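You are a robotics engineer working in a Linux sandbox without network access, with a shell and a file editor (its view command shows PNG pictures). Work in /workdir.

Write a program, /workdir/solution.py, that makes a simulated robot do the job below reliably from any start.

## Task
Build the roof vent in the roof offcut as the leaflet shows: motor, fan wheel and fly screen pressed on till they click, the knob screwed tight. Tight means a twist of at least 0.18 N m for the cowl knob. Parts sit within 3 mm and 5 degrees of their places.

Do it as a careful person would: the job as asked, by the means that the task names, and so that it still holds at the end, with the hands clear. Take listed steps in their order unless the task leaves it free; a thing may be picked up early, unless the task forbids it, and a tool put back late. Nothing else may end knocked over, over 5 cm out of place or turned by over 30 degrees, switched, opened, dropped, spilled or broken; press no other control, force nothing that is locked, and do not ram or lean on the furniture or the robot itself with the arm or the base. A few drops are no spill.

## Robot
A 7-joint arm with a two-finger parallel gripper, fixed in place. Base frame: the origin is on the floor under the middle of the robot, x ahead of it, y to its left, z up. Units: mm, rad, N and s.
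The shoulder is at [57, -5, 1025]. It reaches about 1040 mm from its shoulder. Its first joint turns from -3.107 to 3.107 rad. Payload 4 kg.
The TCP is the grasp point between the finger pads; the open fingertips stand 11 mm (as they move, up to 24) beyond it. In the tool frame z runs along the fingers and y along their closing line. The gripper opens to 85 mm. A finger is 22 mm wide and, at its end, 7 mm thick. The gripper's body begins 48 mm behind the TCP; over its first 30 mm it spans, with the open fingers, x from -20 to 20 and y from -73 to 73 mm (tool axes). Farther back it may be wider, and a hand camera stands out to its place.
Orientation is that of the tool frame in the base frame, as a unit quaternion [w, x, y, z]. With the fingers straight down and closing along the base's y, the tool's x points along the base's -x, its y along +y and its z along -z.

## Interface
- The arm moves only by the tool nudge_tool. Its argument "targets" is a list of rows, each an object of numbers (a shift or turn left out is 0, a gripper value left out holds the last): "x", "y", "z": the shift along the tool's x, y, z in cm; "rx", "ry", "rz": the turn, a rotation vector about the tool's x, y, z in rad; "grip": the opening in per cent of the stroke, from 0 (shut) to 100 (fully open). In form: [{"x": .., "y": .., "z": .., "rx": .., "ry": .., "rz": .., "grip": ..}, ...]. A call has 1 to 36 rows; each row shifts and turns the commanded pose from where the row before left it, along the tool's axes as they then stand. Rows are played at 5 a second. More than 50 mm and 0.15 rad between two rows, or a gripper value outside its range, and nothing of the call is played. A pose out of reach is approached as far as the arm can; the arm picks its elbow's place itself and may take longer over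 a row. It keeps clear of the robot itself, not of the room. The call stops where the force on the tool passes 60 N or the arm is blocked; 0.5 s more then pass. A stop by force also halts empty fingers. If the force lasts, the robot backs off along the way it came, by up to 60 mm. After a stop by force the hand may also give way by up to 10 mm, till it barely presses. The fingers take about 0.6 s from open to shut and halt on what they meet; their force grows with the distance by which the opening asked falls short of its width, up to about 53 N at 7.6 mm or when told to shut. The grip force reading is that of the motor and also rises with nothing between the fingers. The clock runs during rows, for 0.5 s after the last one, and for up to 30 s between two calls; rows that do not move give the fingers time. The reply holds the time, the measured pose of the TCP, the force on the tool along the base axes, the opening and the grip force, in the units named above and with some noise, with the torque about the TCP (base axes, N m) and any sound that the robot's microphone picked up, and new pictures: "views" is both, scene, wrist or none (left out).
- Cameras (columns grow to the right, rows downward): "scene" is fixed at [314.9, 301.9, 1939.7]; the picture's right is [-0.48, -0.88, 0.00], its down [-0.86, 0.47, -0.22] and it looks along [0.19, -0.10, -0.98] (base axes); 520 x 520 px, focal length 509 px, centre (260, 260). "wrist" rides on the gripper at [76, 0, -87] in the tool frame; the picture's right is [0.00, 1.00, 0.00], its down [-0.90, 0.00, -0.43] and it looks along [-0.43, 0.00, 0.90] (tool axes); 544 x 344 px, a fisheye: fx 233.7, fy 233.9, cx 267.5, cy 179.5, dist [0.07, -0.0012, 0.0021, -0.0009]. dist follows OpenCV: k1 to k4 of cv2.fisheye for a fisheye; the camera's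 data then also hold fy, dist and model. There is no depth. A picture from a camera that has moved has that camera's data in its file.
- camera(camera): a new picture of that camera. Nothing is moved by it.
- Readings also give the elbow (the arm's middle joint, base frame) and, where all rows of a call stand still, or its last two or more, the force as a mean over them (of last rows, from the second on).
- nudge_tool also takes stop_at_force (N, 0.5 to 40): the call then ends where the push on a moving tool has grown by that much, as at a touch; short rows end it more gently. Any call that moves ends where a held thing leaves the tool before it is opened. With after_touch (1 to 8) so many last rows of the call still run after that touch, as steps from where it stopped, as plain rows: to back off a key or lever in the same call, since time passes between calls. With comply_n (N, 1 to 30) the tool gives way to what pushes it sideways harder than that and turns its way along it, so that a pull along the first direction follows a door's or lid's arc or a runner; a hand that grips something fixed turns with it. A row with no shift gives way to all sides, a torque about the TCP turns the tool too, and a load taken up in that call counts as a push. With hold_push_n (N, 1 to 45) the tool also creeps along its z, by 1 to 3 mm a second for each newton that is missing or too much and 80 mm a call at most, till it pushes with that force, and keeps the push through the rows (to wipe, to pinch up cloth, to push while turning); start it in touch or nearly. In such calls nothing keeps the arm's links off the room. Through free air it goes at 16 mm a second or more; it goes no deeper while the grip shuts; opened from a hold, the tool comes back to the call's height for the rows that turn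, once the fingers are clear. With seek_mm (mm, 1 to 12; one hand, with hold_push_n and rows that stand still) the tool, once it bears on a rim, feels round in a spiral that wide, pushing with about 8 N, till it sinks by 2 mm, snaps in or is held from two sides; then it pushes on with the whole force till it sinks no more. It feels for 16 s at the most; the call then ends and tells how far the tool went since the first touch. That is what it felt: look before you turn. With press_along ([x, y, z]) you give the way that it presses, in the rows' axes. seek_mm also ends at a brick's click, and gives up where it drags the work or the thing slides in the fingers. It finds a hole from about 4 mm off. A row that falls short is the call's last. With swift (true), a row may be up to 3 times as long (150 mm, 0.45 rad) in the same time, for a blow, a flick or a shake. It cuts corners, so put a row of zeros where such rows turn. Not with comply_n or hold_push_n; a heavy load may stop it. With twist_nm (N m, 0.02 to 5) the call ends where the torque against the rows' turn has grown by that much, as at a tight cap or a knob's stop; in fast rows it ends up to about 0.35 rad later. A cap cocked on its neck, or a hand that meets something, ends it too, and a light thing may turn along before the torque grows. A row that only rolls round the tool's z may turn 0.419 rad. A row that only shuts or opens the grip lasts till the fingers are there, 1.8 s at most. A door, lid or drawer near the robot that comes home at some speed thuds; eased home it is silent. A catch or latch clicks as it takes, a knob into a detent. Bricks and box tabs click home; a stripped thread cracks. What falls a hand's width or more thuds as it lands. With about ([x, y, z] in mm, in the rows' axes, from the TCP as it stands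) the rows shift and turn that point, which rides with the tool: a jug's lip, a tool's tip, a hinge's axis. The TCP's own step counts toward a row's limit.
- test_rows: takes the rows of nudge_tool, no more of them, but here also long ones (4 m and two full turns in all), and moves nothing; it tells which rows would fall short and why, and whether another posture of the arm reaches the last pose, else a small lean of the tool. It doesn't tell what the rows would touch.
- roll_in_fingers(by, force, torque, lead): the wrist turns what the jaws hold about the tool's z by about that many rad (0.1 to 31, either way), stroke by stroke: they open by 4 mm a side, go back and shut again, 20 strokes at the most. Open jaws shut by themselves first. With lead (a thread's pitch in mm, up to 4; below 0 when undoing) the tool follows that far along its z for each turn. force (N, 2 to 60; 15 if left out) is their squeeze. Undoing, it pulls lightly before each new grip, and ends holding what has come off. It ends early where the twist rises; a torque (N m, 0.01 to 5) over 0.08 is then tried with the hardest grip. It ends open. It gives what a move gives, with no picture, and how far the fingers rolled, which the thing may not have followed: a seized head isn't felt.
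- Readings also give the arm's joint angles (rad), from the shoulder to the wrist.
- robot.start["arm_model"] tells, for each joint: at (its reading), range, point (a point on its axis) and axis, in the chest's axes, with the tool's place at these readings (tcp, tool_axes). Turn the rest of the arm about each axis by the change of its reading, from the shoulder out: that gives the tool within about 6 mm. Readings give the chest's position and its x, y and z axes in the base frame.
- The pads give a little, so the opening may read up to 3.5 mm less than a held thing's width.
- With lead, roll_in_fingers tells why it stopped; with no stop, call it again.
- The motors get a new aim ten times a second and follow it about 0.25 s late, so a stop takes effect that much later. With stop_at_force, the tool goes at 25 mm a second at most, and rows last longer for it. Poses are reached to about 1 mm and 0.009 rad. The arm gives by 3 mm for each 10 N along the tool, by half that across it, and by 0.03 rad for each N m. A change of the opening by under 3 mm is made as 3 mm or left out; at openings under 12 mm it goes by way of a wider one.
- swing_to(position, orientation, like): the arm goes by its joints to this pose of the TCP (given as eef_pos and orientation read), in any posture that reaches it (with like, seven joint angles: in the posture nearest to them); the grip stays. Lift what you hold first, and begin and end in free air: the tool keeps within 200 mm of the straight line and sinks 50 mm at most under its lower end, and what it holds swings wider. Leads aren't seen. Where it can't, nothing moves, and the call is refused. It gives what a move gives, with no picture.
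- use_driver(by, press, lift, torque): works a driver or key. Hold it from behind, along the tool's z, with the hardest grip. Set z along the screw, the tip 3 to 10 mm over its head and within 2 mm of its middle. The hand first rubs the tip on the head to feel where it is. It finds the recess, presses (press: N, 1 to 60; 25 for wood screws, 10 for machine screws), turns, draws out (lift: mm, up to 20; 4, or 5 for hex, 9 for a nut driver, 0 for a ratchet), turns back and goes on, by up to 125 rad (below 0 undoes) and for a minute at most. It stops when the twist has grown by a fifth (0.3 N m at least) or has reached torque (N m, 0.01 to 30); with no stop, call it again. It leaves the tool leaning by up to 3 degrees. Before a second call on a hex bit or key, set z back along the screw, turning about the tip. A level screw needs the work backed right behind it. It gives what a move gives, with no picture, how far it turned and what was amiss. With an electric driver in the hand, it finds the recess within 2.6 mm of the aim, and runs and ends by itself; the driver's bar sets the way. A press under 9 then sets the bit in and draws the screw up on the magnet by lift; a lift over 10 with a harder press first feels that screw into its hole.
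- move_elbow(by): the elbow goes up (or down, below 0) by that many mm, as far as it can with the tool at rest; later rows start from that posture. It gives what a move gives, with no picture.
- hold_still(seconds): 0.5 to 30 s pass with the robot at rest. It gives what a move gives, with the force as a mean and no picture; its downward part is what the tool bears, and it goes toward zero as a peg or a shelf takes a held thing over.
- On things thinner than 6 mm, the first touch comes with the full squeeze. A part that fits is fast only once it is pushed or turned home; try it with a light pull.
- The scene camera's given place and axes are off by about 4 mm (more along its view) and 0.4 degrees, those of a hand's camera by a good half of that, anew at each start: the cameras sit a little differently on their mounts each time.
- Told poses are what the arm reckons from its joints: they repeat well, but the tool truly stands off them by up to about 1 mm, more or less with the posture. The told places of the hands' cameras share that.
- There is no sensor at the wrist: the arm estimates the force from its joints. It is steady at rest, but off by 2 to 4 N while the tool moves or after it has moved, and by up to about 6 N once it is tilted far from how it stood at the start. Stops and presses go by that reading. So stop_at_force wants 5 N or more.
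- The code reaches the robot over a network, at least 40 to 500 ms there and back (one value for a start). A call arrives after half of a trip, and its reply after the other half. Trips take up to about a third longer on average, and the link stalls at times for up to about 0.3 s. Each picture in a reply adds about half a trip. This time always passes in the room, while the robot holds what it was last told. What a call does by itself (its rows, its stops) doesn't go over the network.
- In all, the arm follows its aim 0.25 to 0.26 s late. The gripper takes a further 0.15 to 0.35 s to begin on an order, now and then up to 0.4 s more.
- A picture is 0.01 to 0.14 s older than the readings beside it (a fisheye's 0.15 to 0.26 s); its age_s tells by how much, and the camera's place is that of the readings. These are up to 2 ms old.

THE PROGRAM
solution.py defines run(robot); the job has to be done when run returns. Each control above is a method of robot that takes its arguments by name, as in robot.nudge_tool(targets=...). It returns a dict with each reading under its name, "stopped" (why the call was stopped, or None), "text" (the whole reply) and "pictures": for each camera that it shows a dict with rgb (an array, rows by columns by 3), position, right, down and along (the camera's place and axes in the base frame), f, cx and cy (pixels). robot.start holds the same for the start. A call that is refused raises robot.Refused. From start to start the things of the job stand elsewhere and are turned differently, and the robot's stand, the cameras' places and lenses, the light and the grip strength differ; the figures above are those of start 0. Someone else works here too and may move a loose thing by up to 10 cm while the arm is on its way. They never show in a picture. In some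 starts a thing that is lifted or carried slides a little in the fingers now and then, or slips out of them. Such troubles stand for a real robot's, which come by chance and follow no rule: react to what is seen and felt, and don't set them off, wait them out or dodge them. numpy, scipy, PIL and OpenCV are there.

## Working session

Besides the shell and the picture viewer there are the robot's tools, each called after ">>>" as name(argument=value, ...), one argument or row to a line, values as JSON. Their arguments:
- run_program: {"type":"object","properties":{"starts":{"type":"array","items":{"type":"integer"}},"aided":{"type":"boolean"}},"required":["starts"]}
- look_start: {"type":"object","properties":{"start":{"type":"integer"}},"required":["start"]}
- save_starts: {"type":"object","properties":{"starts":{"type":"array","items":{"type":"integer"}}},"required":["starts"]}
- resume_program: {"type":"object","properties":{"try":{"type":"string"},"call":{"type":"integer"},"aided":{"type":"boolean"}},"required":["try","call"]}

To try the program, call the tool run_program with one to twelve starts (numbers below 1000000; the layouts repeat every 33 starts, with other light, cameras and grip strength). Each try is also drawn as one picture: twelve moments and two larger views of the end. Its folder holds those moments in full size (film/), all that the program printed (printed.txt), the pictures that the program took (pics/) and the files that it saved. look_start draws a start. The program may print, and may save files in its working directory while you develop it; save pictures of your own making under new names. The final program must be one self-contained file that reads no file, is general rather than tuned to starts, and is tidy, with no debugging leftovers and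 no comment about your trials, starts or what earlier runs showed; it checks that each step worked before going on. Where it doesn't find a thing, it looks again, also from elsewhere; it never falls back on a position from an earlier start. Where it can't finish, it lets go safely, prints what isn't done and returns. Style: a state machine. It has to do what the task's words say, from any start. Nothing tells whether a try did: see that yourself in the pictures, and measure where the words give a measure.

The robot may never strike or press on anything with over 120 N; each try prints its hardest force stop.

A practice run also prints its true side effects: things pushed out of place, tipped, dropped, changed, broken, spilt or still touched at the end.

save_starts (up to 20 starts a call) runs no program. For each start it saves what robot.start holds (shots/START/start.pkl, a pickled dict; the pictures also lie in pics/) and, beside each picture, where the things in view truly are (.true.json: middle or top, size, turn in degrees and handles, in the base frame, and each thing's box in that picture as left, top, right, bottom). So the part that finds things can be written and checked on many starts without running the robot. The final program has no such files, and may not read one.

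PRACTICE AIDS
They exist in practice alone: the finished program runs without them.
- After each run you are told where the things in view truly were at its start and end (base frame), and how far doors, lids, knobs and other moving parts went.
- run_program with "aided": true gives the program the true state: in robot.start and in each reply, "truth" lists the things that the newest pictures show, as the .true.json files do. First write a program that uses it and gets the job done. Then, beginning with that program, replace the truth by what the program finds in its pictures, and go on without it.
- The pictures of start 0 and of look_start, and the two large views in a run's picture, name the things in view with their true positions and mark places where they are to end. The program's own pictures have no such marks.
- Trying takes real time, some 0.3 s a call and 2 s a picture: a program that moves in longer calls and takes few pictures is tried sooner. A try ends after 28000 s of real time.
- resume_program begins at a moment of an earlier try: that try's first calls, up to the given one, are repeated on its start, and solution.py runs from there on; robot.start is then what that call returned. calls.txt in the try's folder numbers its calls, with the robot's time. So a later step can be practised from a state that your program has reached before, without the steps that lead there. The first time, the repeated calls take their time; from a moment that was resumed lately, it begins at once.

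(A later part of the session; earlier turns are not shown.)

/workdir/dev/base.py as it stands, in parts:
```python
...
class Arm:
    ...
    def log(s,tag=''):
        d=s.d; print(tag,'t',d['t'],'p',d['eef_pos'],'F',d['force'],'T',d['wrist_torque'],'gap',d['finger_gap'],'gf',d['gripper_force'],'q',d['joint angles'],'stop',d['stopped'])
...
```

View /tmp/a.png

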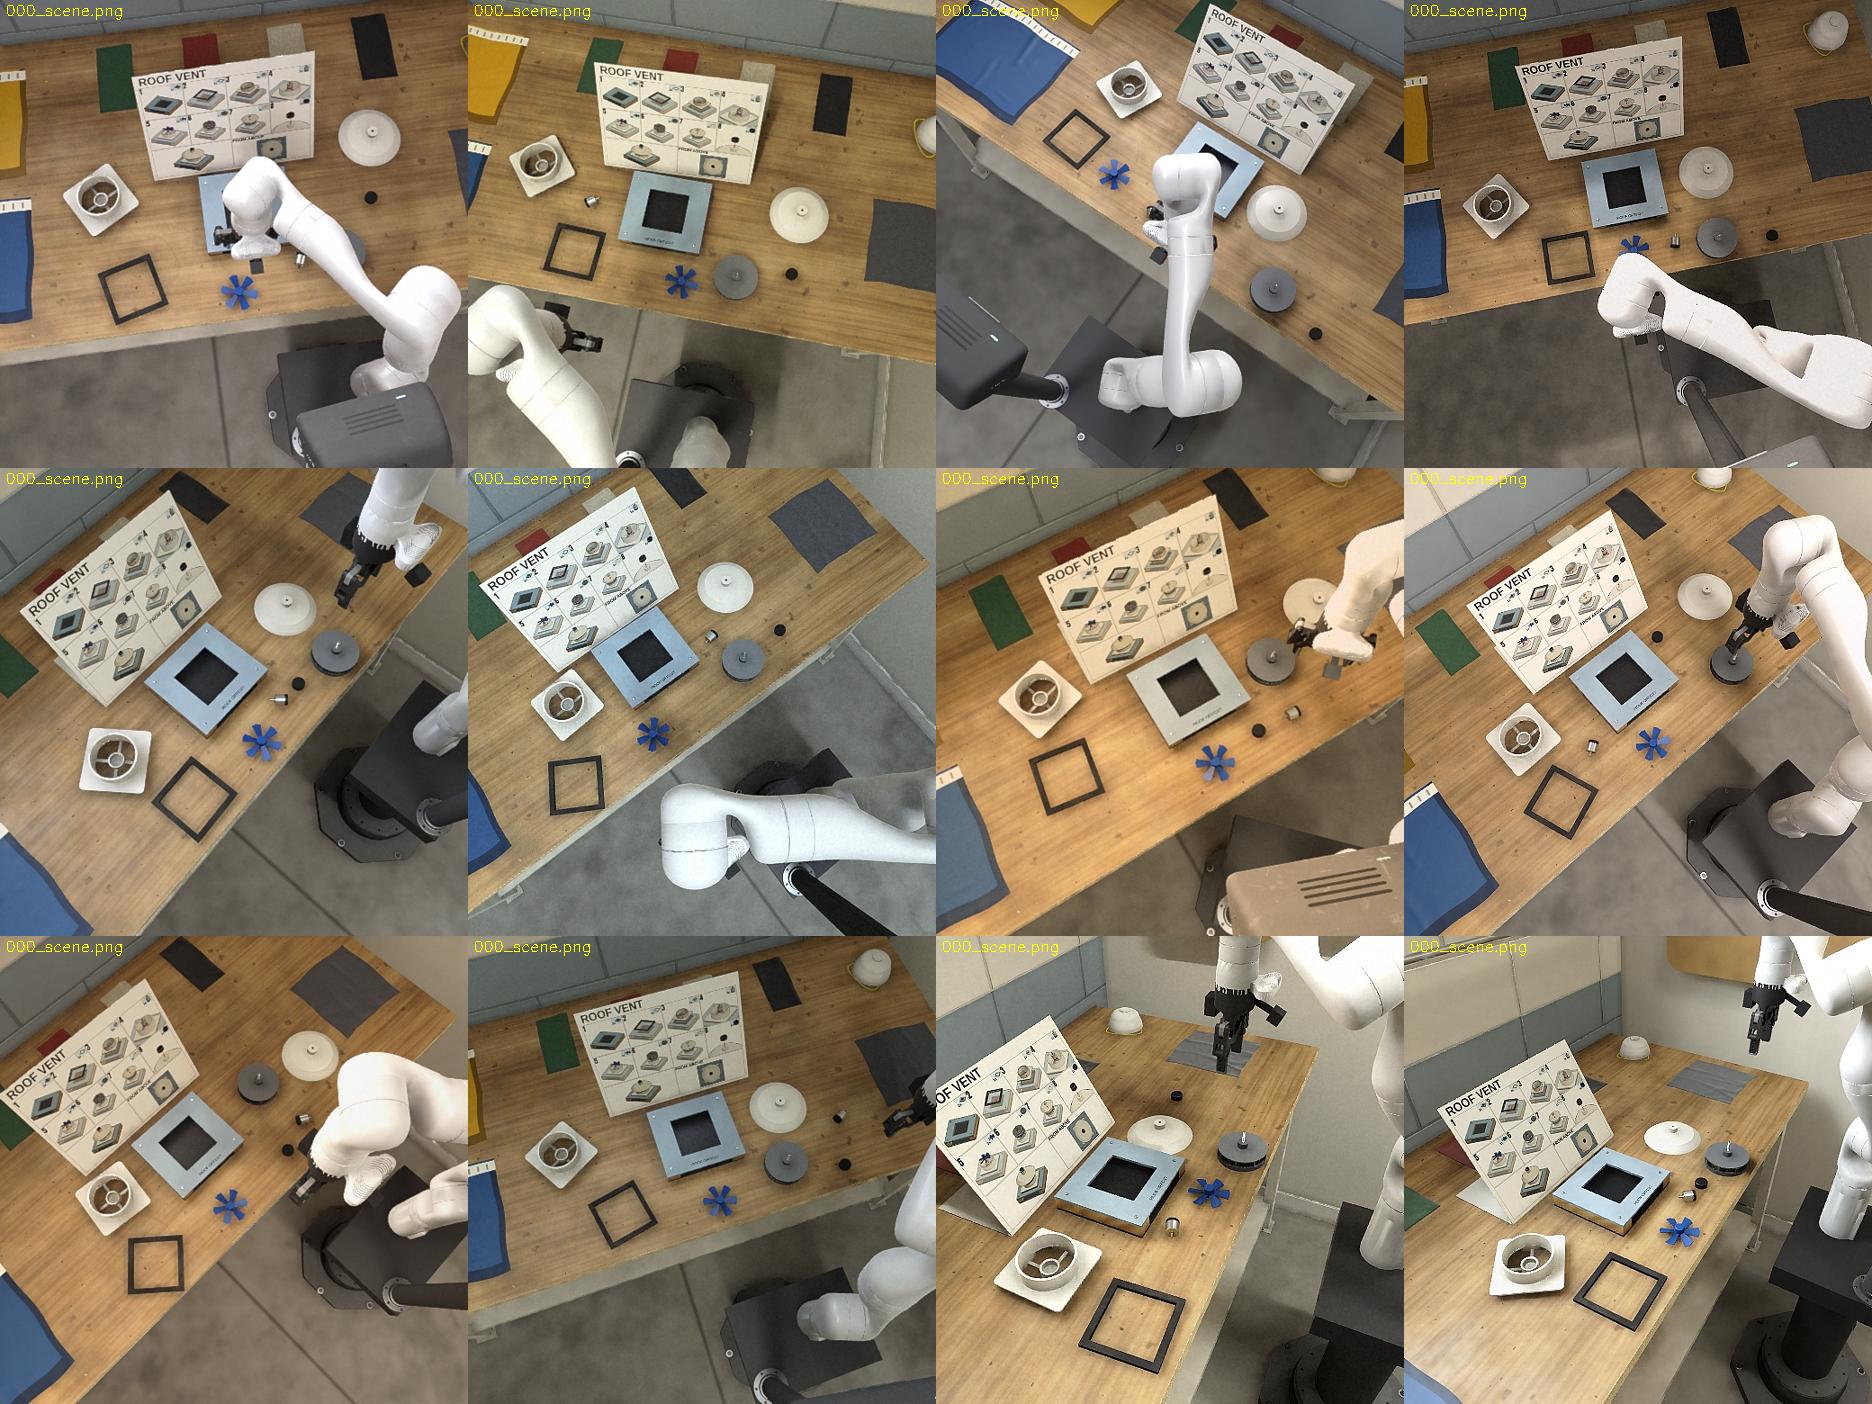

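```bash
cd /workdir; cat > /tmp/cs.py <<'E'
import pickle,json,numpy as np,cv2,math
def proj(p,P):
    X=(P-p['position'])@np.array([p['right'],p['down'],p['along']]).T
    if 'dist' in p:
        r=np.hypot(X[:,0],X[:,1])+1e-9; t=np.arctan2(r,X[:,2]); k=p['dist']; t2=t*t
        g=t*(1+t2*(k[0]+t2*(k[1]+t2*(k[2]+t2*k[3]))))/r
        return np.c_[p['cx']+p['f']*g*X[:,0],p['cy']+p['fy']*g*X[:,1]]
    return np.c_[p['cx']-.5+p['f']*X[:,0]/X[:,2],p['cy']-.5+p['f']*X[:,1]/X[:,2]]
a=np.linspace(0,6.28,48,endpoint=False); U=np.c_[np.cos(a),np.sin(a),0*a]
spec=dict(seal=(62.5,6,1),body=(64,19,1),cowl=(50,21,0),wheel=(5,20,0),screen=(40,29,0),knob=(8,17,0),offcut=(80,40,1),motor=(7,20,0))
out={}
for s in range(53):
    d=pickle.load(open(f'shots/{s}/start.pkl','rb'))
    if s<33: print(s,d['chest position'],d['eef_pos'],d['joint angles'][0],d['joint angles'][6],end=' | ' if s%2==0 else '\n')
    for cam,p in d['pictures'].items():
        T={t['name'].split()[-1]:t for t in json.load(open(f'shots/{s}/pics/000_{cam}.true.json'))['things']}
        im=p['rgb'].astype(np.float32)+8
        def col(P):
            uv=proj(p,P); ok=(uv[:,0]>0)&(uv[:,1]>0)&(uv[:,0]<im.shape[1]-1)&(uv[:,1]<im.shape[0]-1)
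            c=im[uv[ok,1].round().astype(int),uv[ok,0].round().astype(int)]; l=np.log(c)
            return np.c_[l.mean(1),l[:,2]-l[:,0],l[:,1]-(l[:,0]+l[:,2])/2]
        W=[col(np.r_[t['centre'][:2],850]+U*(max(t['size'][:2])*.72+25)) for k,t in T.items() if k in spec and k!='offcut']
        if not W: continue
        w=np.median(np.vstack(W),0); out.setdefault((cam,'wood'),[]).append(w)
        for k,t in T.items():
            if k not in spec: continue
            r,z,sq=spec[k]; V=U/np.abs(U).max(1)[:,None] if sq else U; y=math.radians(t['yaw']); V=V@np.array([[math.cos(y),math.sin(y),0],[-math.sin(y),math.cos(y),0],[0,0,1]])
            c=col(np.r_[t['centre'][:2],850+z]+V*r)
            if len(c)>30: out.setdefault((cam,k),[]).append(np.median(c,0)-w)
print()
np.set_printoptions(precision=2,suppress=True,linewidth=200)
for k in sorted(out):
    v=np.array(out[k]); print(k,len(v),*[np.percentile(v[:,i],[0,5,50,95,100]) for i in range(3)])
E
python3 /tmp/cs.py
```

```text
0 [-0.1, -0.1, 1024.8] [373.8, -241.4, 1181.9] -0.49 -2.433 | 1 [-0.1, 0.1, 1024.8] [374.3, 266.6, 1102.0] 0.571 2.398
2 [-0.0, -0.0, 1024.8] [368.3, 77.6, 1142.5] 2.049 2.4 | 3 [0.0, -0.1, 1024.9] [245.0, 285.3, 1143.7] 0.99 2.15
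4 [0.2, -0.2, 1024.8] [371.3, 62.0, 1149.2] 2.039 2.389 | 5 [-0.1, 0.1, 1025.0] [246.4, 284.0, 1183.2] 1.072 2.164
6 [0.0, -0.1, 1024.7] [371.8, 59.5, 1197.8] 2.101 2.389 | 7 [0.1, -0.1, 1024.7] [400.6, -226.4, 1116.7] -0.176 -2.424
8 [-0.1, -0.1, 1024.6] [337.9, 165.1, 1124.3] 0.325 2.602 | 9 [0.0, 0.2, 1025.1] [372.7, 53.6, 1196.4] 2.026 2.487
10 [-0.1, 0.1, 1024.7] [258.7, 273.3, 1161.8] 0.939 2.201 | 11 [0.1, 0.1, 1024.6] [443.4, 121.9, 1103.7] -0.419 2.512
12 [-0.2, 0.0, 1024.8] [417.6, 78.8, 1153.3] -0.717 2.499 | 13 [-0.2, -0.2, 1024.8] [251.8, 279.6, 1129.4] 0.951 2.173
14 [-0.0, -0.1, 1024.9] [459.3, 7.4, 1101.1] -0.761 2.745 | 15 [0.2, -0.1, 1024.7] [364.5, -95.8, 1185.1] -0.03 -2.826
16 [0.0, 0.0, 1024.9] [294.8, -233.8, 1185.7] -0.353 -2.327 | 17 [0.1, -0.0, 1024.8] [365.5, 89.6, 1205.3] 0.246 2.857
18 [0.0, 0.0, 1024.9] [400.0, -230.0, 1103.6] -0.251 -2.435 | 19 [0.0, 0.1, 1024.6] [370.0, 65.4, 1194.8] 1.936 2.641
20 [0.1, 0.1, 1024.7] [355.0, -125.1, 1166.1] -0.3 -2.733 | 21 [-0.0, 0.1, 1025.0] [248.1, 282.5, 1158.0] 0.977 2.164
22 [-0.0, -0.0, 1024.8] [259.7, 272.6, 1197.7] 1.018 2.215 | 23 [0.1, 0.1, 1024.8] [398.7, -193.5, 1127.8] -0.143 -2.527
24 [0.1, -0.1, 1024.8] [425.6, -72.1, 1152.2] 0.475 -2.801 | 25 [-0.1, -0.1, 1024.7] [197.9, 319.1, 1142.9] 1.138 1.981
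26 [-0.0, 0.0, 1024.9] [433.3, 155.6, 1122.7] -0.152 2.552 | 27 [-0.2, 0.1, 1024.7] [275.0, 256.2, 1186.4] 0.908 2.276
28 [0.0, -0.1, 1024.9] [375.7, 20.4, 1190.8] 1.894 2.613 | 29 [-0.2, 0.1, 1025.0] [439.6, -128.5, 1079.9] 0.152 -2.665
30 [0.0, 0.0, 1024.7] [376.6, 2.8, 1176.7] 1.887 2.562 | 31 [-0.2, 0.0, 1024.8] [220.2, 305.3, 1141.5] 1.054 2.054
32 [0.0, -0.0, 1024.8] [295.6, 234.0, 1199.8] 0.787 2.365 | 
('scene', 'body') 53 [-0.43  0.18  0.46  0.57  0.61] [0.01 0.34 0.45 0.49 0.54] [-0.07 -0.06 -0.05 -0.03 -0.02]
('scene', 'cowl') 53 [0.13 0.26 0.46 0.59 0.61] [0.34 0.36 0.44 0.51 0.52] [-0.07 -0.06 -0.05 -0.03 -0.02]
('scene', 'knob') 53 [-1.66 -1.54 -1.2  -0.43  0.5 ] [-0.1   0.04  0.34  0.49  0.53] [-0.09 -0.08 -0.05 -0.02 -0.01]
('scene', 'motor') 53 [-0.92 -0.34  0.08  0.36  0.55] [-0.02  0.07  0.4   0.51  0.53] [-0.07 -0.07 -0.05 -0.01  0.01]
('scene', 'offcut') 27 [0.16 0.21 0.31 0.42 0.64] [0.52 0.54 0.67 0.73 0.75] [-0.06 -0.06 -0.04 -0.03 -0.03]
('scene', 'screen') 53 [-0.5  -0.37 -0.1   0.22  0.59] [0.44 0.46 0.53 0.59 0.6 ] [-0.08 -0.07 -0.06 -0.05 -0.04]
('scene', 'seal') 53 [-1.04 -0.91 -0.75 -0.03  0.13] [-0.03  0.07  0.25  0.47  0.53] [-0.09 -0.08 -0.05 -0.02 -0.  ]
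('scene', 'wheel') 53 [-0.84 -0.66 -0.32  0.15  0.87] [0.45 0.6  1.51 1.72 1.83] [-0.18 -0.17 -0.11 -0.06 -0.04]
('scene', 'wood') 53 [4.6  4.63 4.88 5.09 5.27] [-0.75 -0.7  -0.57 -0.44 -0.24] [0.03 0.04 0.07 0.1  0.11]
('wrist', 'body') 52 [-1.38 -1.24  0.32  0.51  0.53] [0.28 0.3  0.4  0.48 0.51] [-0.07 -0.07 -0.05 -0.03 -0.02]
('wrist', 'cowl') 53 [-1.57 -1.44  0.33  0.54  0.6 ] [0.23 0.31 0.39 0.52 0.6 ] [-0.08 -0.07 -0.05 -0.04 -0.02]
('wrist', 'knob') 53 [-1.45 -1.43 -1.21 -0.68 -0.54] [-0.04  0.13  0.35  0.43  0.48] [-0.1  -0.08 -0.06 -0.04 -0.02]
('wrist', 'motor') 53 [-2.58 -0.18  0.21  0.47  0.66] [0.04 0.27 0.41 0.5  0.58] [-0.09 -0.08 -0.05 -0.04 -0.01]
('wrist', 'offcut') 27 [0.18 0.27 0.33 0.41 0.44] [0.46 0.51 0.58 0.67 0.7 ] [-0.07 -0.07 -0.05 -0.04 -0.04]
('wrist', 'screen') 53 [-1.25 -0.49 -0.07  0.06  0.21] [0.27 0.33 0.48 0.55 0.56] [-0.08 -0.07 -0.06 -0.05 -0.04]
('wrist', 'seal') 52 [-1.23 -0.91 -0.69 -0.23 -0.11] [-0.13  0.06  0.28  0.41  0.46] [-0.09 -0.08 -0.06 -0.02  0.02]
('wrist', 'wheel') 53 [-0.51 -0.46 -0.28  0.04  0.22] [0.8  0.9  1.48 1.67 1.76] [-0.15 -0.13 -0.09 -0.04 -0.03]
('wrist', 'wood') 53 [4.76 4.87 5.1  5.23 5.34] [-0.68 -0.66 -0.53 -0.33 -0.3 ] [0.03 0.05 0.07 0.1  0.11]
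```

```bash
mkdir -p /workdir/src && cd /workdir && cat > src/a_geometry.py <<'E'
"""Builds the roof vent in the roof offcut: seal, body, motor, fan wheel, fly screen, cowl, knob.

The file holds, in this order: geometry, models of the parts, vision, motion planning, the arm,
and the job as a state machine. Lengths are mm, angles rad, forces N. A pose is a 4 x 4 matrix
in the base frame; a part's own frame lies in the middle of its foot, with z along its axis.
"""
import itertools
import math
from collections import namedtuple

import cv2
import numpy as np
from scipy.spatial.transform import Rotation

# ---------------------------------------------------------------- geometry

X, Y, Z = np.eye(3)
DOWN = np.diag([1.0, -1.0, -1.0])       # fingers down, the hand camera on the +x side


def turn(vector):
    return cv2.Rodrigues(np.asarray(vector, float))[0]


def turn_of(rotation):
    return Rotation.from_matrix(rotation).as_rotvec()


def frame(place=(0, 0, 0), rotation=np.eye(3)):
    pose = np.eye(4)
    pose[:3, :3], pose[:3, 3] = rotation, place
    return pose


def upright(x, y, z, yaw=0.0):
    return frame((x, y, z), turn(Z * yaw))


def inverse(pose):
    return frame(-pose[:3, 3] @ pose[:3, :3], pose[:3, :3].T)


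def apply(pose, points):
    return np.asarray(points, float) @ pose[:3, :3].T + pose[:3, 3]


def shifted(pose, by):
    return frame(pose[:3, 3] + by, pose[:3, :3])


def wrap(angle, period=2 * math.pi):
    return (angle + period / 2) % period - period / 2


def heading(angle):
    return np.array([math.cos(angle), math.sin(angle), 0.0])


def unit(vectors):
    return vectors / (np.linalg.norm(vectors, axis=-1, keepdims=True) + 1e-9)


def yaw_of(pose):
    return math.atan2(pose[1, 0] - pose[0, 1], pose[0, 0] + pose[1, 1])


def tilt_of(pose):
    return math.acos(np.clip(pose[2, 2], -1, 1))


def apart(a, b):
    """The level distance between two poses."""
    return math.hypot(*(a[:2, 3] - b[:2, 3]))


def ramp(values, low, high):
    return np.clip((values - low) / (high - low), 0, 1)


def circle(radius, z, count=16):
    angles = np.arange(count) * 2 * math.pi / count
    return np.c_[radius * np.cos(angles), radius * np.sin(angles), np.full(count, float(z))]


def square(half, z, count=4, longer=0.0, span=0.8):
    """Points on the four sides, `count` on each; `longer` adds to the half length along y."""
    along, ones = np.linspace(-span, span, count), np.ones(count)
    sides = np.r_[np.c_[ones, along], np.c_[-along, ones], np.c_[-ones, -along], np.c_[along, -ones]]
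    return np.c_[sides * (half, half + longer), np.full(4 * count, float(z))]


def line(a, b, count):
    return np.linspace(np.asarray(a, float), np.asarray(b, float), count)

E
cat > src/b_models.py <<'E'

# ---------------------------------------------------------------- models

class Ring:
    """An upright tube or disc, round or four-sided.

    `edges` names the edges that the cameras can rely on: T and B are the outer top and bottom
    edges, t and b the inner ones, S the flanks. They count where they lie on the outline;
    those in `creases` also show where they lie between two visible faces.
    """

    def __init__(self, outer, bottom, top, inner=0.0, sided=False, longer=0.0, edges='TBS', creases=''):
        self.outer, self.inner, self.bottom, self.top = outer, inner, bottom, top
        self.sided, self.longer, self.edges, self.creases = sided, longer, edges, creases

    def holds(self, points, margin):
        x, y, z = np.abs(points[..., 0]), np.abs(points[..., 1]), points[..., 2]
        outer = np.maximum(x, y - self.longer) if self.sided else np.hypot(x, y)
        inside = (outer < self.outer + margin) & (z > self.bottom - margin) & (z < self.top + margin)
        if self.inner:
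            inside &= (np.maximum(x, y) if self.sided else outer) > self.inner - margin
        return inside

    def outline(self, eye):
        """Points and tangents of the edges that show from `eye`."""
        for name in self.edges.replace('S', ''):
            outer, top = name.isupper(), name in 'Tt'
            size, z = self.outer if outer else self.inner, self.top if top else self.bottom
            if self.sided:
                points = square(size, z, 14, self.longer * outer, 0.85)
                normals = np.repeat([X, Y, -X, -Y], 14, axis=0)
            else:
                points = circle(size, z, int(np.clip(size * 2.5, 10, 64)))
                normals = unit(points * (1, 1, 0))
            wall_shows = ((eye - points) * normals).sum(1) * (1 if outer else -1) > 0
            face_shows = (eye[2] > z) == top
            shows = (wall_shows | face_shows) if name in self.creases else (wall_shows != face_shows)
            yield points[shows], np.cross(Z, normals[shows])
        distance = math.hypot(eye[0], eye[1])
        if 'S' in self.edges and distance > self.outer:
            for side in (-1, 1):
                foot = self.outer * heading(math.atan2(eye[1], eye[0]) + side * math.acos(self.outer / distance))
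                count = max(2, int((self.top - self.bottom) / 3))
                yield line(foot + Z * (self.bottom + 1.5), foot + Z * (self.top - 1.5), count), np.tile(Z, (count, 1))

    def skin(self):
        around = square(self.outer, 0, 7, self.longer, 1) if self.sided else circle(self.outer, 0, 20)
        return np.r_[around + Z * self.bottom, around + Z * self.top]


class Block:
    """A box between two corners; `slope` shears it along x as z rises."""

    def __init__(self, low, high, slope=0.0):
        self.low, self.high, self.slope = np.minimum(low, high), np.maximum(low, high), slope

    def holds(self, points, margin):
        points = points - self.slope * points[..., 2:] * X
        return ((points > self.low - margin) & (points < self.high + margin)).all(-1)

    def outline(self, eye):
        return ()

    def skin(self):
        counts = np.maximum(2, np.ceil((self.high - self.low) / 22).astype(int) + 1)
        grid = np.array(list(itertools.product(*map(range, counts))))
        grid = grid[((grid == 0) | (grid == counts - 1)).sum(1) >= 2]
        return self.low + grid * (self.high - self.low) / (counts - 1)


class Shape:
    """A thing made of solids.

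    `wires` are further edges, each from one point to another. `marks` are groups of points with
    the colour class to be seen there. `period` is the turn after which it looks the same again
    (0 for a round thing), and `rest` its pose as it lies on the bench.
    """

    def __init__(self, name, solids, wires=(), marks=(), period=0.0, rest=np.eye(4)):
        self.name, self.solids, self.marks, self.period, self.rest = name, solids, marks, period, rest
        self.wires = []
        for a, b in wires:
            points = line(a, b, int(np.clip(math.dist(a, b) / 5, 2, 14)) + 2)[1:-1]
            self.wires.append((points, np.tile(unit(np.subtract(b, a)), (len(points), 1))))
        self.skin = np.concatenate([solid.skin() for solid in solids])
        self.radius = np.linalg.norm(self.skin, axis=1).max()

    def holds(self, pose, points, margin):
        local = apply(inverse(pose), points)
        inside = np.zeros(local.shape[:-1], bool)
        near = (local * local).sum(-1) < (self.radius + 2 * abs(margin) + 150 * any(
            getattr(solid, 'slope', 0) for solid in self.solids)) ** 2
        for solid in self.solids if near.any() else ():
            inside[near] |= solid.holds(local[near], margin)
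        return inside

    def outline(self, pose, eye):
        """Points and tangents, in the thing's own frame, of the edges that show from `eye`."""
        local = apply(inverse(pose), eye)
        pieces = [piece for solid in self.solids for piece in solid.outline(local)] + self.wires
        return np.concatenate([piece[0] for piece in pieces]), np.concatenate([piece[1] for piece in pieces])


def blade_wires():
    corners = [(12, -5.2, 4.4), (42.75, -11.2, 2.3), (45.75, 0, 6.2), (42.75, 11.2, 10.1), (12, 5.2, 8.0)]
    for blade in range(6):
        turned = apply(upright(0, 0, 0, blade * math.pi / 3), corners)
        yield from zip(turned, turned[1:])


def on_side(radius, middle):
    """The rest pose of a cylinder that lies with its axis along x."""
    return frame((-middle, 0, radius), turn(Y * math.pi / 2))


def hand_shape(gap):
    """The gripper at an opening, with its camera and the wrist, in the tool frame."""
    tip, half = fingertip(gap), gap / 2
    solids = [Block((-20, -64 - gap / 9, -92), (20, 64 + gap / 9, tip - 62)),
              Block((-38, -43, -150), (38, 43, -78)),
              Block((20, -18, -105), (93, 18, -68)),
              Block((-44, -44, -340), (44, 44, -150)),
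              Block((44, -45, -190), (85, 45, -140))]
    for side in (-1, 1):
        solids += [Block((-11, side * half, tip - 14), (11, side * (half + 7.5), tip)),
                   Block((-11, side * half, tip - 37), (11, side * (half + 12), tip - 14)),
                   Block((-15, side * half, tip - 48), (15, side * (half + 24), tip - 37)),
                   Block((-20, side * min(half, 14), tip - 62), (20, side * (half + 42 - gap / 8), tip - 48))]
    return Shape('hand', solids)


def fingertip(gap):
    """How far the fingertips stand beyond the TCP at an opening."""
    return 24 - 0.91 * (57.15 - math.sqrt(57.15 ** 2 - (gap / 2 - 4.5) ** 2))


QUARTER = math.pi / 2
OFFCUT_TOP = 40.0
OFFCUT = Shape(
    'roof offcut', [Ring(100, 0, OFFCUT_TOP, 55.5, True, 10, edges='Tt', creases='Tt')], period=math.pi,
    marks=[('plate', np.r_[square(68, 40), square(90, 40, longer=10)]), ('dark', square(35, 36)),
           ('not plate', square(114, 40, longer=10))])
LEAFLET = Shape(
    'leaflet', [Block((0, -210, 0), (60, 210, 265), slope=0.505)], period=2 * math.pi,
    wires=[((0, -210, 1), (0, 210, 1)), ((134, -210, 265), (134, 210, 265)),
           ((0, -210, 1), (134, -210, 265)), ((0, 210, 1), (134, 210, 265))],
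    marks=[('paper', line((8, -195, 15), (8, 195, 15), 12)),
           ('paper', np.r_[line((10, -198, 20), (122, -198, 240), 5), line((10, 198, 20), (122, 198, 240), 5)]),
           ('not paper', line((-12, -195, 0), (-12, 195, 0), 12)),
           ('not paper', np.r_[line((10, -226, 20), (122, -226, 240), 5), line((10, 226, 20), (122, 226, 240), 5)])])
SEAL = Shape(
    'square seal', [Ring(69, 0, 8, 56, True, edges='TBtb')], period=QUARTER,
    marks=[('dark', square(62.5, 5, 5)), ('wood', square(42, 0)), ('wood', square(82, 3))])
BODY = Shape(
    'vent body', [Ring(72, 16, 19, sided=True, edges='TB'), Ring(54, 19, 52, 50, edges='Tt', creases='t'),
                  Ring(54, 0, 16, 50, True, edges='')], period=QUARTER,
    marks=[('white', square(66, 19, 4, span=0.9)), ('wood', square(90, 12)), ('not white', circle(33, 30))])
MOTOR_SOLIDS = [Ring(14, 0, 6.5, edges='TBS', creases='T'), Ring(14, 6.5, 29.5, edges='TS', creases='T'),
                Ring(5, 29.5, 32, edges=''), Ring(2, 32, 42, edges='S')]
MOTOR = Shape(
    'fan motor', MOTOR_SOLIDS,
    marks=[('metal', circle(9, 30, 8)), ('wood', circle(36, 12))])
MOTOR_ON_SIDE = Shape(
    'fan motor', MOTOR_SOLIDS, period=2 * math.pi, rest=on_side(14, 15),
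    marks=[('dark', line((-12, -8, 24), (-12, 8, 24), 3)),
           ('metal', np.r_[line((0, -6, 26), (0, 6, 26), 3), line((9, -6, 26), (9, 6, 26), 3)]),
           ('wood', circle(33, 12))])
WHEEL = Shape(
    'fan wheel', [Ring(10.5, 0, 22, edges=''), Ring(45.5, 2, 10, edges='')], blade_wires(), period=math.pi / 3,
    marks=[('blue', np.r_[circle(5, 18, 3), circle(22, 7, 6), circle(36, 7, 6)]), ('wood', circle(58, 5))])
SCREEN = Shape(
    'fly screen', [Ring(58, 0, 29, edges='TB', creases='T'), Ring(12, 29, 43, edges=''), Ring(3, 43, 72, edges='S')],
    marks=[('grey', np.r_[circle(26, 29, 8), circle(50, 29)]), ('wood', circle(76, 14))])
COWL = Shape(
    'vent cowl', [Ring(82, 0, 2, edges='TB'), Ring(61, 2, 19, edges=''),
                  Ring(14, 19, 41, 3.4, edges='t', creases='t')],
    marks=[('white', np.r_[circle(30, 24, 8), circle(52, 20, 8)]), ('white', circle(73, 8)), ('wood', circle(96, 2))])
KNOB_SOLIDS = [Ring(16, 0, 17.5)]
KNOB = Shape(
    'cowl knob', KNOB_SOLIDS,
    marks=[('dark', np.r_[circle(4, 12, 3), circle(11, 12, 8)]), ('wood', circle(31, 8))])

E
cat > src/c_vision.py <<'E'

# ---------------------------------------------------------------- vision

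Sighting = namedtuple('Sighting', 'pose support count')     # support: the share of `count` edge points seen
CELL = 3.0
GRID_X, GRID_Y = np.arange(-150, 1250, CELL), np.arange(-800, 1100, CELL)


def sample(image, pixels, outside=0.0):
    """The image at pixel positions of any layout."""
    flat = pixels.reshape(-1, 2).astype(np.float32)
    padded = np.resize(flat, (-(-len(flat) // 512), 512, 2))
    values = cv2.remap(image, padded, None, cv2.INTER_LINEAR, borderValue=(outside,) * 3)
    return values.reshape(-1, *image.shape[2:])[:len(flat)].reshape(pixels.shape[:-1] + image.shape[2:])


class View:
    """One picture with its camera. `cover` lists the (shape, pose) pairs that may hide things in it."""

    def __init__(self, picture, cover=(), mount=np.eye(4)):
        self.picture, self.cover = picture, list(cover)
        self.told = frame(picture['position'], np.array([picture[key] for key in ('right', 'down', 'along')]).T)
        self.camera = self.told @ mount
        self.image = cv2.GaussianBlur(picture['rgb'].astype(np.float32), (0, 0), 0.6)
        self.height, self.width = self.image.shape[:2]
        self.classes, self.layers = None, {}

    @property
    def eye(self):
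        return self.camera[:3, 3]

    def project(self, points, camera=None):
        lens = self.picture
        local = apply(inverse(self.camera if camera is None else camera), points)
        if lens.get('model') != 'fisheye':
            return local[..., :2] / np.maximum(local[..., 2:], 1) * lens['f'] + (lens['cx'] - 0.5, lens['cy'] - 0.5)
        off_axis = np.hypot(local[..., 0], local[..., 1]) + 1e-9
        angle = np.minimum(np.arctan2(off_axis, local[..., 2]), 1.6)
        scale = angle * np.polyval([*lens['dist'][::-1], 1], angle * angle) / off_axis
        return local[..., :2] * scale[..., None] * (lens['f'], lens['fy']) + (lens['cx'], lens['cy'])

    def in_picture(self, pixels):
        u, v = pixels[..., 0], pixels[..., 1]
        inside = (u > 4) & (v > 4) & (u < self.width - 5) & (v < self.height - 5)
        if self.picture.get('model') == 'fisheye':
            inside &= np.hypot(u - self.picture['cx'], v - self.picture['cy']) < 0.48 * self.width
        return inside

    def shows(self, points, own=()):
        """Which points are in the picture and hidden neither by the cover nor by the things in `own`."""
        shown = self.in_picture(self.project(points))
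        rays = points[:, None] + unit(self.eye - points)[:, None] * np.arange(2, 200, 2.0)[:, None]
        ahead = np.arange(2, 200, 2.0) < np.linalg.norm(self.eye - points, axis=1)[:, None] - 45
        for things, margin in ((self.cover, 1.5), (own, -0.4)):
            for shape, pose in things:
                shown &= ~(shape.holds(pose, rays, margin) & ahead).any(1)
        return shown

    def colour(self, name):
        """How well each pixel fits a colour class, from 0 to 1. Colours are taken relative to the wood."""
        if self.classes is None:
            log = np.log(self.image + 8)
            light, cool = log.mean(2), log[..., 2] - log[..., 0]
            lit = cool[light > np.percentile(light, 30)]
            warm = lit[lit < np.percentile(lit, 85) - 0.18]
            cool = cool - (np.median(warm) if warm.size else lit.min())
            weight = (np.abs(cool) < 0.12) * (light > 3.8) + np.float32(1e-4)
            small = [cv2.GaussianBlur(a[::4, ::4], (0, 0), 10) for a in (weight * light, weight)]
            light = light - cv2.resize(small[0] / small[1], light.shape[::-1])
            neutral, dark, blue = ramp(cool, 0.17, 0.32), ramp(-light, 0.3, 0.65), ramp(cool, 0.72, 1.0)
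            self.classes = {
                'wood': (1 - neutral) * ramp(light, -0.9, -0.5), 'dark': dark * (1 - blue), 'blue': blue,
                'metal': neutral * (1 - dark) * (1 - blue), 'white': neutral * ramp(light, 0.0, 0.22) * (1 - blue),
                'grey': neutral * ramp(light, -1.0, -0.6) * ramp(-light, -0.4, -0.15) * (1 - blue),
                'paper': neutral * ramp(light, -0.25, 0.05) * (1 - blue),
                'plate': ramp(cool, 0.3, 0.5) * ramp(light, -0.4, -0.1)}
        return 1 - self.classes[name[4:]] if name.startswith('not ') else self.classes[name]

    def layer(self, name, z):
        """A colour class as seen from above, on the level plane at height z."""
        z = round(z / 4) * 4
        if z not in self.layers:
            pixels = self.project(np.dstack([*np.meshgrid(GRID_X, GRID_Y), np.full((len(GRID_Y), len(GRID_X)), z)]))
            pixels[~self.in_picture(pixels)] = -9
            self.layers[z] = pixels.astype(np.float32)
        if (name, z) not in self.layers:
            self.layers[name, z] = cv2.remap(self.colour(name), self.layers[z], None, cv2.INTER_LINEAR, borderValue=0.3)
        return self.layers[name, z]

    def grain(self):
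        """The direction of the edges, as the cosine and sine of twice their normal's angle, weighed by contrast."""
        if 'grain' not in self.layers:
            log = np.log(self.image + 20)
            du, dv = (cv2.Sobel(log, -1, *order, scale=1 / 8) for order in ((1, 0), (0, 1)))
            uu, vv, uv = (du * du).sum(2), (dv * dv).sum(2), (du * dv).sum(2)
            field = np.dstack([uu - vv, 2 * uv]) / (uu + vv + 0.05 ** 2)[..., None]
            self.layers['grain'] = cv2.GaussianBlur(field, (0, 0), 1.0)
        return self.layers['grain']

    def edges(self, shape, pose):
        """The thing's visible edge points (own frame), their pixels and their normals in the picture."""
        points, tangents = shape.outline(pose, self.eye)
        solid = [(shape, pose)] if not shape.wires else []
        shown = self.shows(apply(pose, points), solid)
        points, tangents = points[shown], tangents[shown]
        pixels = self.project(apply(pose, points))
        along = unit(self.project(apply(pose, points + 0.3 * tangents)) - pixels)
        return points, pixels, along[:, ::-1] * (1, -1)

    def nearest_edges(self, pixels, normals, width):
        """For each pixel the offset along its normal to the likeliest edge, and whether there is one."""
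        steps = np.arange(-width - 1, width + 1.01, 0.5)
        along = normals[:, ::-1] * (-1, 1)
        strip = pixels[:, None, None] + normals[:, None, None] * steps[:, None, None] \
            + along[:, None, None] * np.array([-1.0, 0, 1])[:, None]
        profile = sample(self.image, strip).mean(2)
        slope = np.linalg.norm(profile[:, 2:] - profile[:, :-2], axis=2)
        left, middle, right = slope[:, :-2], slope[:, 1:-1], slope[:, 2:]
        merit = np.where((middle >= right) & (middle > left), middle * np.exp(-(steps[2:-2] / width) ** 2), 0)
        best = np.arange(len(pixels)), merit.argmax(1)
        curve = np.minimum(left[best] - 2 * middle[best] + right[best], -1e-6)
        offsets = steps[2:-2][best[1]] + np.clip(0.25 * (left[best] - right[best]) / curve, -0.5, 0.5)
        return offsets, merit[best] > 4


def yaws_of(shape, step):
    return np.arange(0, shape.period, step) if shape.period else [0.0]


def colour_peaks(view, shape, level, count=3):
    """The places on a level where the colours fit the thing best: (score, pose), the best first."""
    size = max(np.abs(points[:, :2]).max() for _, points in shape.marks)
    pad = int(size * 1.5 / CELL) + 1
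    rows, columns = len(GRID_Y) - 2 * pad, len(GRID_X) - 2 * pad
    best, best_yaw = np.zeros((2, rows, columns), np.float32)
    for yaw in yaws_of(shape, min(0.45, 11 / size)):
        score = np.ones_like(best)
        for name, points in shape.marks:
            total = np.zeros_like(best)
            for x, y, z in apply(upright(0, 0, level, yaw), points):
                row, column = pad + round(y / CELL), pad + round(x / CELL)
                total += view.layer(name, z)[row:row + rows, column:column + columns]
            score *= total / len(points)
        best_yaw[score > best] = yaw
        best = np.maximum(best, score)
    best, peaks = cv2.GaussianBlur(best, (0, 0), 1), []
    for _ in range(count):
        row, column = np.unravel_index(best.argmax(), best.shape)
        pose = upright(GRID_X[pad + column], GRID_Y[pad + row], level, best_yaw[row, column])
        peaks.append((float(best[row, column]), pose @ shape.rest))
        cv2.circle(best, (int(column), int(row)), int(size / CELL), 0, -1)
    return peaks


def colour_fit(view, shape, pose):
    """How well the colours on the thing itself fit it at this pose, from 0 to 1."""
    score = 1.0
    for name, points in shape.marks:
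        if name != 'wood':
            pixels = view.project(apply(pose @ inverse(shape.rest), points))
            score *= sample(view.colour(name), pixels, 0.3).mean()
    return score


def match_outline(view, shape, pose, reach, yaws):
    """The pose, shifted level by up to `reach` and turned by one of `yaws`, whose edges fit best."""
    steps = np.arange(-reach, reach + 0.1, 2.0)
    shifts = np.array([(x, y, 0) for x in steps for y in steps])
    pivot = frame((pose @ inverse(shape.rest))[:3, 3])
    best = -1, pose
    for yaw in yaws:
        turned = pivot @ upright(0, 0, 0, yaw) @ inverse(pivot) @ pose
        points, _, normals = view.edges(shape, turned)
        if len(points) < 8:
            continue
        doubled = np.c_[normals[:, 0] ** 2 - normals[:, 1] ** 2, 2 * normals[:, 0] * normals[:, 1]]
        grain = sample(view.grain(), view.project(apply(turned, points) + shifts[:, None]))
        scores = (grain * doubled).sum(2).mean(1)
        moved = shifted(turned, shifts[scores.argmax()])
        score = scores.max() * (0.3 + colour_fit(view, shape, moved))
        if score > best[0]:
            best = score, moved
    return best[1]


def fit(views, shape, pose, spread, about=None, mount_spread=(0,) * 6, widths=(5, 4, 3, 2, 2, 1.5)):
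    """Fits a thing's edges to the pictures.

    `spread` is how far the pose may be off: three shifts and three turns along the axes of the
    frame `about`. With `mount_spread` the views' common camera mount is fitted too, and changed.
    """
    about = frame(pose[:3, 3]) if about is None else about
    spread = np.r_[spread, mount_spread].astype(float)
    free, start, cameras = np.flatnonzero(spread), inverse(about) @ pose, [view.camera for view in views]

    def unpack(values):
        step = np.zeros(12)
        step[free] = values * spread[free]
        return about @ frame(step[:3], turn(step[3:6])) @ start, frame(step[6:9], turn(step[9:]))

    def misses(values, found):
        moved, mount = unpack(values)
        return np.concatenate([((view.project(apply(moved, points), camera @ mount) - pixels) * normals).sum(1)
                               for view, camera, (points, pixels, normals) in zip(views, cameras, found)])

    values = np.zeros(len(free))
    for width in widths:
        found, count = [], 0
        for view in views:
            points, pixels, normals = view.edges(shape, pose)
            if len(points) < 8:
                return Sighting(pose, 0.0, 0)
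            offsets, seen = view.nearest_edges(pixels, normals, width)
            found.append((points[seen], (pixels + normals * offsets[:, None])[seen], normals[seen]))
            count += len(points)
        for _ in range(4):
            miss = misses(values, found)
            slopes = np.array([misses(values + 1e-3 * step, found) - miss for step in np.eye(len(free))]).T / 1e-3
            weights = 1.5 / (1 + (miss / (0.3 * width)) ** 2)
            values -= np.linalg.solve((slopes.T * weights) @ slopes + np.eye(len(free)),
                                      (slopes.T * weights) @ miss + values)
        pose, mount = unpack(values)
        for view, camera in zip(views, cameras):
            view.camera = camera @ mount
    return Sighting(pose, float((np.abs(misses(values, found)) < 1).sum() / count), count)


def sight(view, shape, guess, reach=12, turn_by=None, z_spread=0.0):
    """Finds a resting thing near a guess; `turn_by` limits the search for its yaw."""
    step = 2.5 / shape.radius + 0.02
    yaws = yaws_of(shape, step) if turn_by is None or not shape.period else np.arange(-turn_by, turn_by + 0.01, step)
    pose = match_outline(view, shape, guess, reach, yaws)
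    return fit([view], shape, pose, (5, 5, z_spread, 0, 0, 0.15 * bool(shape.period)), widths=(3, 2, 2, 1.5))

E
cat > dev/lib.py <<'E'
import glob,pickle,json,time,sys
for _f in sorted(glob.glob('/workdir/src/[a-z]_*.py')): exec(compile(open(_f).read(),_f,'exec'),globals())
np.set_printoptions(precision=2,suppress=True,linewidth=200)
SH=dict(seal=SEAL,body=BODY,motor=MOTOR_ON_SIDE,wheel=WHEEL,screen=SCREEN,cowl=COWL,knob=KNOB,offcut=OFFCUT,leaflet=LEAFLET)
def tdict(t):
    t=t['things'] if isinstance(t,dict) else t
    return {x['name'].split()[-1]:x for x in t or []}
def qR(q): return Rotation.from_quat([q[1],q[2],q[3],q[0]]).as_matrix()
def overlay(view,items,s=3,crop=None,text=''):
    im=cv2.resize(view.picture['rgb'][:,:,::-1],None,fx=s,fy=s,interpolation=cv2.INTER_CUBIC)
    for sh,pose in items:
        pts,px,n=view.edges(sh,pose)
        if len(px)==0: continue
        off,ok=view.nearest_edges(px,n,1.5)
        for u,o,k in zip(px,off,ok):
            cv2.circle(im,(int((u[0]+.5)*s*16-8),int((u[1]+.5)*s*16-8)),16,(0,255,0) if k and abs(o)<1 else (0,0,255),-1,cv2.LINE_AA,4)
    if crop: im=im[int(crop[1]*s):int(crop[3]*s),int(crop[0]*s):int(crop[2]*s)].copy()
    cv2.putText(im,text,(4,14),0,0.5,(0,255,255),1)
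    return im
def tile(ims,cols,out='/tmp/a.png'):
    H=max(i.shape[0] for i in ims);W=max(i.shape[1] for i in ims); cols=min(cols,len(ims))
    M=np.zeros((H*((len(ims)+cols-1)//cols),W*cols,3),np.uint8)
    for k,i in enumerate(ims): M[k//cols*H:k//cols*H+i.shape[0],k%cols*W:k%cols*W+i.shape[1]]=i
    cv2.imwrite(out,M)
E
cat > dev/t_scene.py <<'E'
exec(open('/workdir/dev/lib.py').read())
cam=sys.argv[1]
for s in range(int(sys.argv[2]),int(sys.argv[3])):
    d=pickle.load(open(f'shots/{s}/start.pkl','rb')); T={}
    for c in('scene','wrist'): T.update(tdict(json.load(open(f'shots/{s}/pics/000_{c}.true.json'))))
    v=View(d['pictures'][cam]); t0=time.time(); o=[]
    for k in ('seal','body','motor','wheel','screen','cowl','knob'):
        pk=colour_peaks(v,SH[k],850); c=np.array(T[k]['centre'][:2])
        good=[i for i,(sc,p) in enumerate(pk) if np.hypot(*((p@inverse(SH[k].rest))[:2,3]-c))<25]
        bad=max([sc for i,(sc,p) in enumerate(pk) if i not in good]+[0])
        g=pk[good[0]][0] if good else 0
        o.append(f"{k} {g:.2f}/{bad:.2f}{'!' if bad>=g else ' '}")
    print(s,' '.join(o),f'{time.time()-t0:.1f}s')
E
python3 dev/t_scene.py scene 0 53
```

```text
0 seal 0.94/0.27  body 0.89/0.35  motor 0.67/0.41  wheel 0.97/0.42  screen 0.90/0.61  cowl 1.00/0.39  knob 0.95/0.60  0.6s
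1 seal 0.94/0.24  body 0.90/0.41  motor 0.00/0.45! wheel 0.95/0.54  screen 0.00/0.61! cowl 1.00/0.47  knob 0.93/0.62  0.5s
2 seal 0.95/0.24  body 0.92/0.41  motor 0.59/0.39  wheel 0.95/0.47  screen 0.80/0.54  cowl 0.93/0.43  knob 0.00/0.63! 0.5s
3 seal 0.91/0.26  body 0.92/0.39  motor 0.86/0.44  wheel 0.85/0.51  screen 1.00/0.71  cowl 1.00/0.49  knob 0.94/0.63  0.5s
4 seal 0.95/0.25  body 0.92/0.42  motor 0.89/0.40  wheel 0.95/0.46  screen 1.00/0.54  cowl 1.00/0.48  knob 0.94/0.62  0.5s
5 seal 0.94/0.26  body 0.91/0.33  motor 0.58/0.40  wheel 0.97/0.36  screen 1.00/0.54  cowl 1.00/0.41  knob 0.90/0.64  0.5s
6 seal 0.92/0.25  body 0.89/0.39  motor 0.00/0.46! wheel 0.93/0.16  screen 0.00/0.70! cowl 0.84/0.44  knob 0.69/0.84! 0.5s
7 seal 0.93/0.24  body 0.92/0.38  motor 0.86/0.52  wheel 0.95/0.46  screen 0.99/0.69  cowl 1.00/0.47  knob 0.95/0.78  0.4s
8 seal 0.91/0.25  body 0.91/0.32  motor 0.71/0.46  wheel 0.92/0.45  screen 0.86/0.58  cowl 1.00/0.38  knob 0.90/0.62  0.4s
9 seal 0.97/0.25  body 0.93/0.33  motor 0.00/0.48! wheel 0.92/0.45  screen 0.98/0.37  cowl 0.99/0.35  knob 0.93/0.65  0.5s
10 seal 0.95/0.26  body 0.92/0.38  motor 0.79/0.37  wheel 0.97/0.54  screen 1.00/0.54  cowl 1.00/0.44  knob 0.94/0.62  0.5s
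11 seal 0.59/0.27  body 0.89/0.33  motor 0.80/0.52  wheel 0.83/0.51  screen 0.99/0.47  cowl 1.00/0.43  knob 0.92/0.63  0.5s
12 seal 0.89/0.23  body 0.88/0.41  motor 0.64/0.52  wheel 0.94/0.40  screen 0.00/0.49! cowl 0.73/0.42  knob 0.96/0.66  0.5s
13 seal 0.95/0.26  body 0.96/0.33  motor 0.80/0.49  wheel 0.43/0.52! screen 0.91/0.54  cowl 1.00/0.47  knob 0.96/0.62  0.5s
14 seal 0.93/0.24  body 0.87/0.41  motor 0.71/0.64  wheel 0.96/0.49  screen 0.58/0.71! cowl 1.00/0.39  knob 0.00/0.69! 0.5s
15 seal 0.95/0.26  body 0.60/0.34  motor 0.80/0.52  wheel 0.97/0.44  screen 0.86/0.67  cowl 0.94/0.53  knob 0.89/0.78  0.5s
16 seal 0.96/0.26  body 0.86/0.33  motor 0.54/0.50  wheel 0.97/0.40  screen 0.96/0.72  cowl 1.00/0.49  knob 0.96/0.71  0.5s
17 seal 0.94/0.30  body 0.93/0.42  motor 0.65/0.53  wheel 0.92/0.34  screen 0.99/0.59  cowl 0.98/0.37  knob 0.95/0.70  0.5s
18 seal 0.96/0.25  body 0.82/0.35  motor 0.68/0.49  wheel 0.97/0.44  screen 0.96/0.71  cowl 1.00/0.53  knob 0.94/0.78  0.5s
19 seal 0.94/0.25  body 0.75/0.35  motor 0.53/0.49  wheel 0.52/0.52  screen 0.98/0.33  cowl 1.00/0.41  knob 0.94/0.63  0.5s
20 seal 0.92/0.40  body 0.91/0.41  motor 0.73/0.50  wheel 0.94/0.46  screen 0.80/0.61  cowl 0.92/0.36  knob 0.98/0.73  0.5s
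21 seal 0.88/0.26  body 0.84/0.42  motor 0.65/0.42  wheel 0.97/0.58  screen 1.00/0.54  cowl 1.00/0.40  knob 0.94/0.63  0.4s
22 seal 0.93/0.28  body 0.91/0.39  motor 0.76/0.52  wheel 0.95/0.51  screen 1.00/0.54  cowl 1.00/0.42  knob 0.91/0.64  0.4s
23 seal 0.97/0.30  body 0.91/0.34  motor 0.70/0.59  wheel 0.96/0.42  screen 0.98/0.68  cowl 0.98/0.37  knob 0.97/0.76  0.4s
24 seal 0.92/0.25  body 0.91/0.33  motor 0.61/0.49  wheel 0.84/0.16  screen 0.92/0.34  cowl 0.94/0.36  knob 0.91/0.63  0.4s
25 seal 0.71/0.30  body 0.89/0.37  motor 0.78/0.49  wheel 0.97/0.34  screen 1.00/0.53  cowl 1.00/0.40  knob 0.92/0.62  0.6s
26 seal 0.95/0.25  body 0.88/0.35  motor 0.63/0.50  wheel 0.86/0.28  screen 0.94/0.70  cowl 0.47/0.40  knob 0.92/0.65  0.6s
27 seal 0.97/0.25  body 0.91/0.36  motor 0.78/0.57  wheel 0.94/0.36  screen 1.00/0.56  cowl 1.00/0.38  knob 0.94/0.67  0.6s
28 seal 0.94/0.26  body 0.90/0.40  motor 0.65/0.41  wheel 0.85/0.41  screen 0.00/0.53! cowl 1.00/0.49  knob 0.89/0.62  0.6s
29 seal 0.94/0.22  body 0.85/0.35  motor 0.68/0.49  wheel 0.95/0.47  screen 0.80/0.72  cowl 0.99/0.40  knob 0.94/0.64  0.6s
30 seal 0.93/0.25  body 0.89/0.37  motor 0.84/0.49  wheel 0.91/0.58  screen 0.00/0.58! cowl 0.61/0.46  knob 0.00/0.64! 0.5s
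31 seal 0.93/0.34  body 0.90/0.42  motor 0.88/0.40  wheel 0.78/0.51  screen 0.96/0.51  cowl 1.00/0.49  knob 0.94/0.64  0.5s
32 seal 0.81/0.26  body 0.89/0.33  motor 0.87/0.46  wheel 0.94/0.49  screen 0.99/0.54  cowl 0.97/0.44  knob 0.92/0.64  0.5s
33 seal 0.94/0.28  body 0.95/0.30  motor 0.60/0.49  wheel 0.96/0.49  screen 0.00/0.70! cowl 1.00/0.45  knob 0.94/0.67  0.6s
34 seal 0.95/0.42  body 0.89/0.39  motor 0.63/0.50  wheel 0.93/0.41  screen 0.99/0.59  cowl 0.93/0.40  knob 0.95/0.67  0.6s
35 seal 0.97/0.25  body 0.89/0.41  motor 0.00/0.45! wheel 0.76/0.30  screen 0.99/0.43  cowl 0.62/0.44  knob 0.00/0.62! 0.6s
36 seal 0.00/0.28! body 0.89/0.37  motor 0.83/0.47  wheel 0.86/0.51  screen 1.00/0.41  cowl 1.00/0.47  knob 0.92/0.69  0.6s
37 seal 0.94/0.28  body 0.90/0.44  motor 0.90/0.45  wheel 0.96/0.49  screen 1.00/0.49  cowl 1.00/0.39  knob 0.61/0.74! 0.6s
38 seal 0.00/0.27! body 0.88/0.35  motor 0.48/0.40  wheel 0.00/0.51! screen 1.00/0.56  cowl 1.00/0.47  knob 0.93/0.74  0.6s
39 seal 0.69/0.27  body 0.94/0.40  motor 0.36/0.59! wheel 0.00/0.31! screen 0.91/0.59  cowl 1.00/0.45  knob 0.91/0.62  0.6s
40 seal 0.94/0.25  body 0.96/0.34  motor 0.81/0.53  wheel 0.94/0.52  screen 0.99/0.68  cowl 1.00/0.43  knob 0.96/0.75  0.6s
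41 seal 0.91/0.25  body 0.93/0.33  motor 0.55/0.51  wheel 0.97/0.24  screen 0.94/0.47  cowl 1.00/0.42  knob 0.91/0.62  0.6s
42 seal 0.94/0.23  body 0.93/0.36  motor 0.60/0.57  wheel 0.90/0.49  screen 0.91/0.66  cowl 0.97/0.39  knob 0.78/0.63  0.6s
43 seal 0.92/0.23  body 0.93/0.39  motor 0.71/0.45  wheel 0.93/0.44  screen 0.99/0.71  cowl 1.00/0.40  knob 0.95/0.63  0.6s
44 seal 0.97/0.27  body 0.90/0.32  motor 0.85/0.52  wheel 0.00/0.51! screen 0.99/0.37  cowl 1.00/0.44  knob 0.94/0.64  0.4s
45 seal 0.96/0.32  body 0.83/0.34  motor 0.60/0.57  wheel 0.97/0.22  screen 0.79/0.50  cowl 0.67/0.50  knob 0.84/0.65  0.4s
46 seal 0.95/0.25  body 0.96/0.32  motor 0.82/0.57  wheel 0.93/0.50  screen 0.96/0.49  cowl 1.00/0.47  knob 0.94/0.71  0.4s
47 seal 0.93/0.25  body 0.90/0.42  motor 0.66/0.43  wheel 0.90/0.43  screen 1.00/0.55  cowl 1.00/0.39  knob 0.94/0.63  0.5s
48 seal 0.94/0.23  body 0.85/0.35  motor 0.71/0.43  wheel 0.97/0.48  screen 1.00/0.73  cowl 1.00/0.39  knob 0.95/0.62  0.4s
49 seal 0.52/0.24  body 0.92/0.35  motor 0.74/0.59  wheel 0.96/0.29  screen 1.00/0.57  cowl 1.00/0.43  knob 0.94/0.61  0.5s
50 seal 0.96/0.46  body 0.76/0.32  motor 0.71/0.63  wheel 0.96/0.18  screen 0.78/0.61  cowl 0.95/0.37  knob 0.88/0.85  0.5s
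51 seal 0.97/0.29  body 0.95/0.38  motor 0.73/0.65  wheel 0.97/0.41  screen 1.00/0.43  cowl 1.00/0.41  knob 0.94/0.62  0.5s
52 seal 0.94/0.23  body 0.88/0.42  motor 0.74/0.44  wheel 0.94/0.16  screen 0.00/0.63! cowl 0.55/0.40  knob 0.87/0.70  0.4s
```

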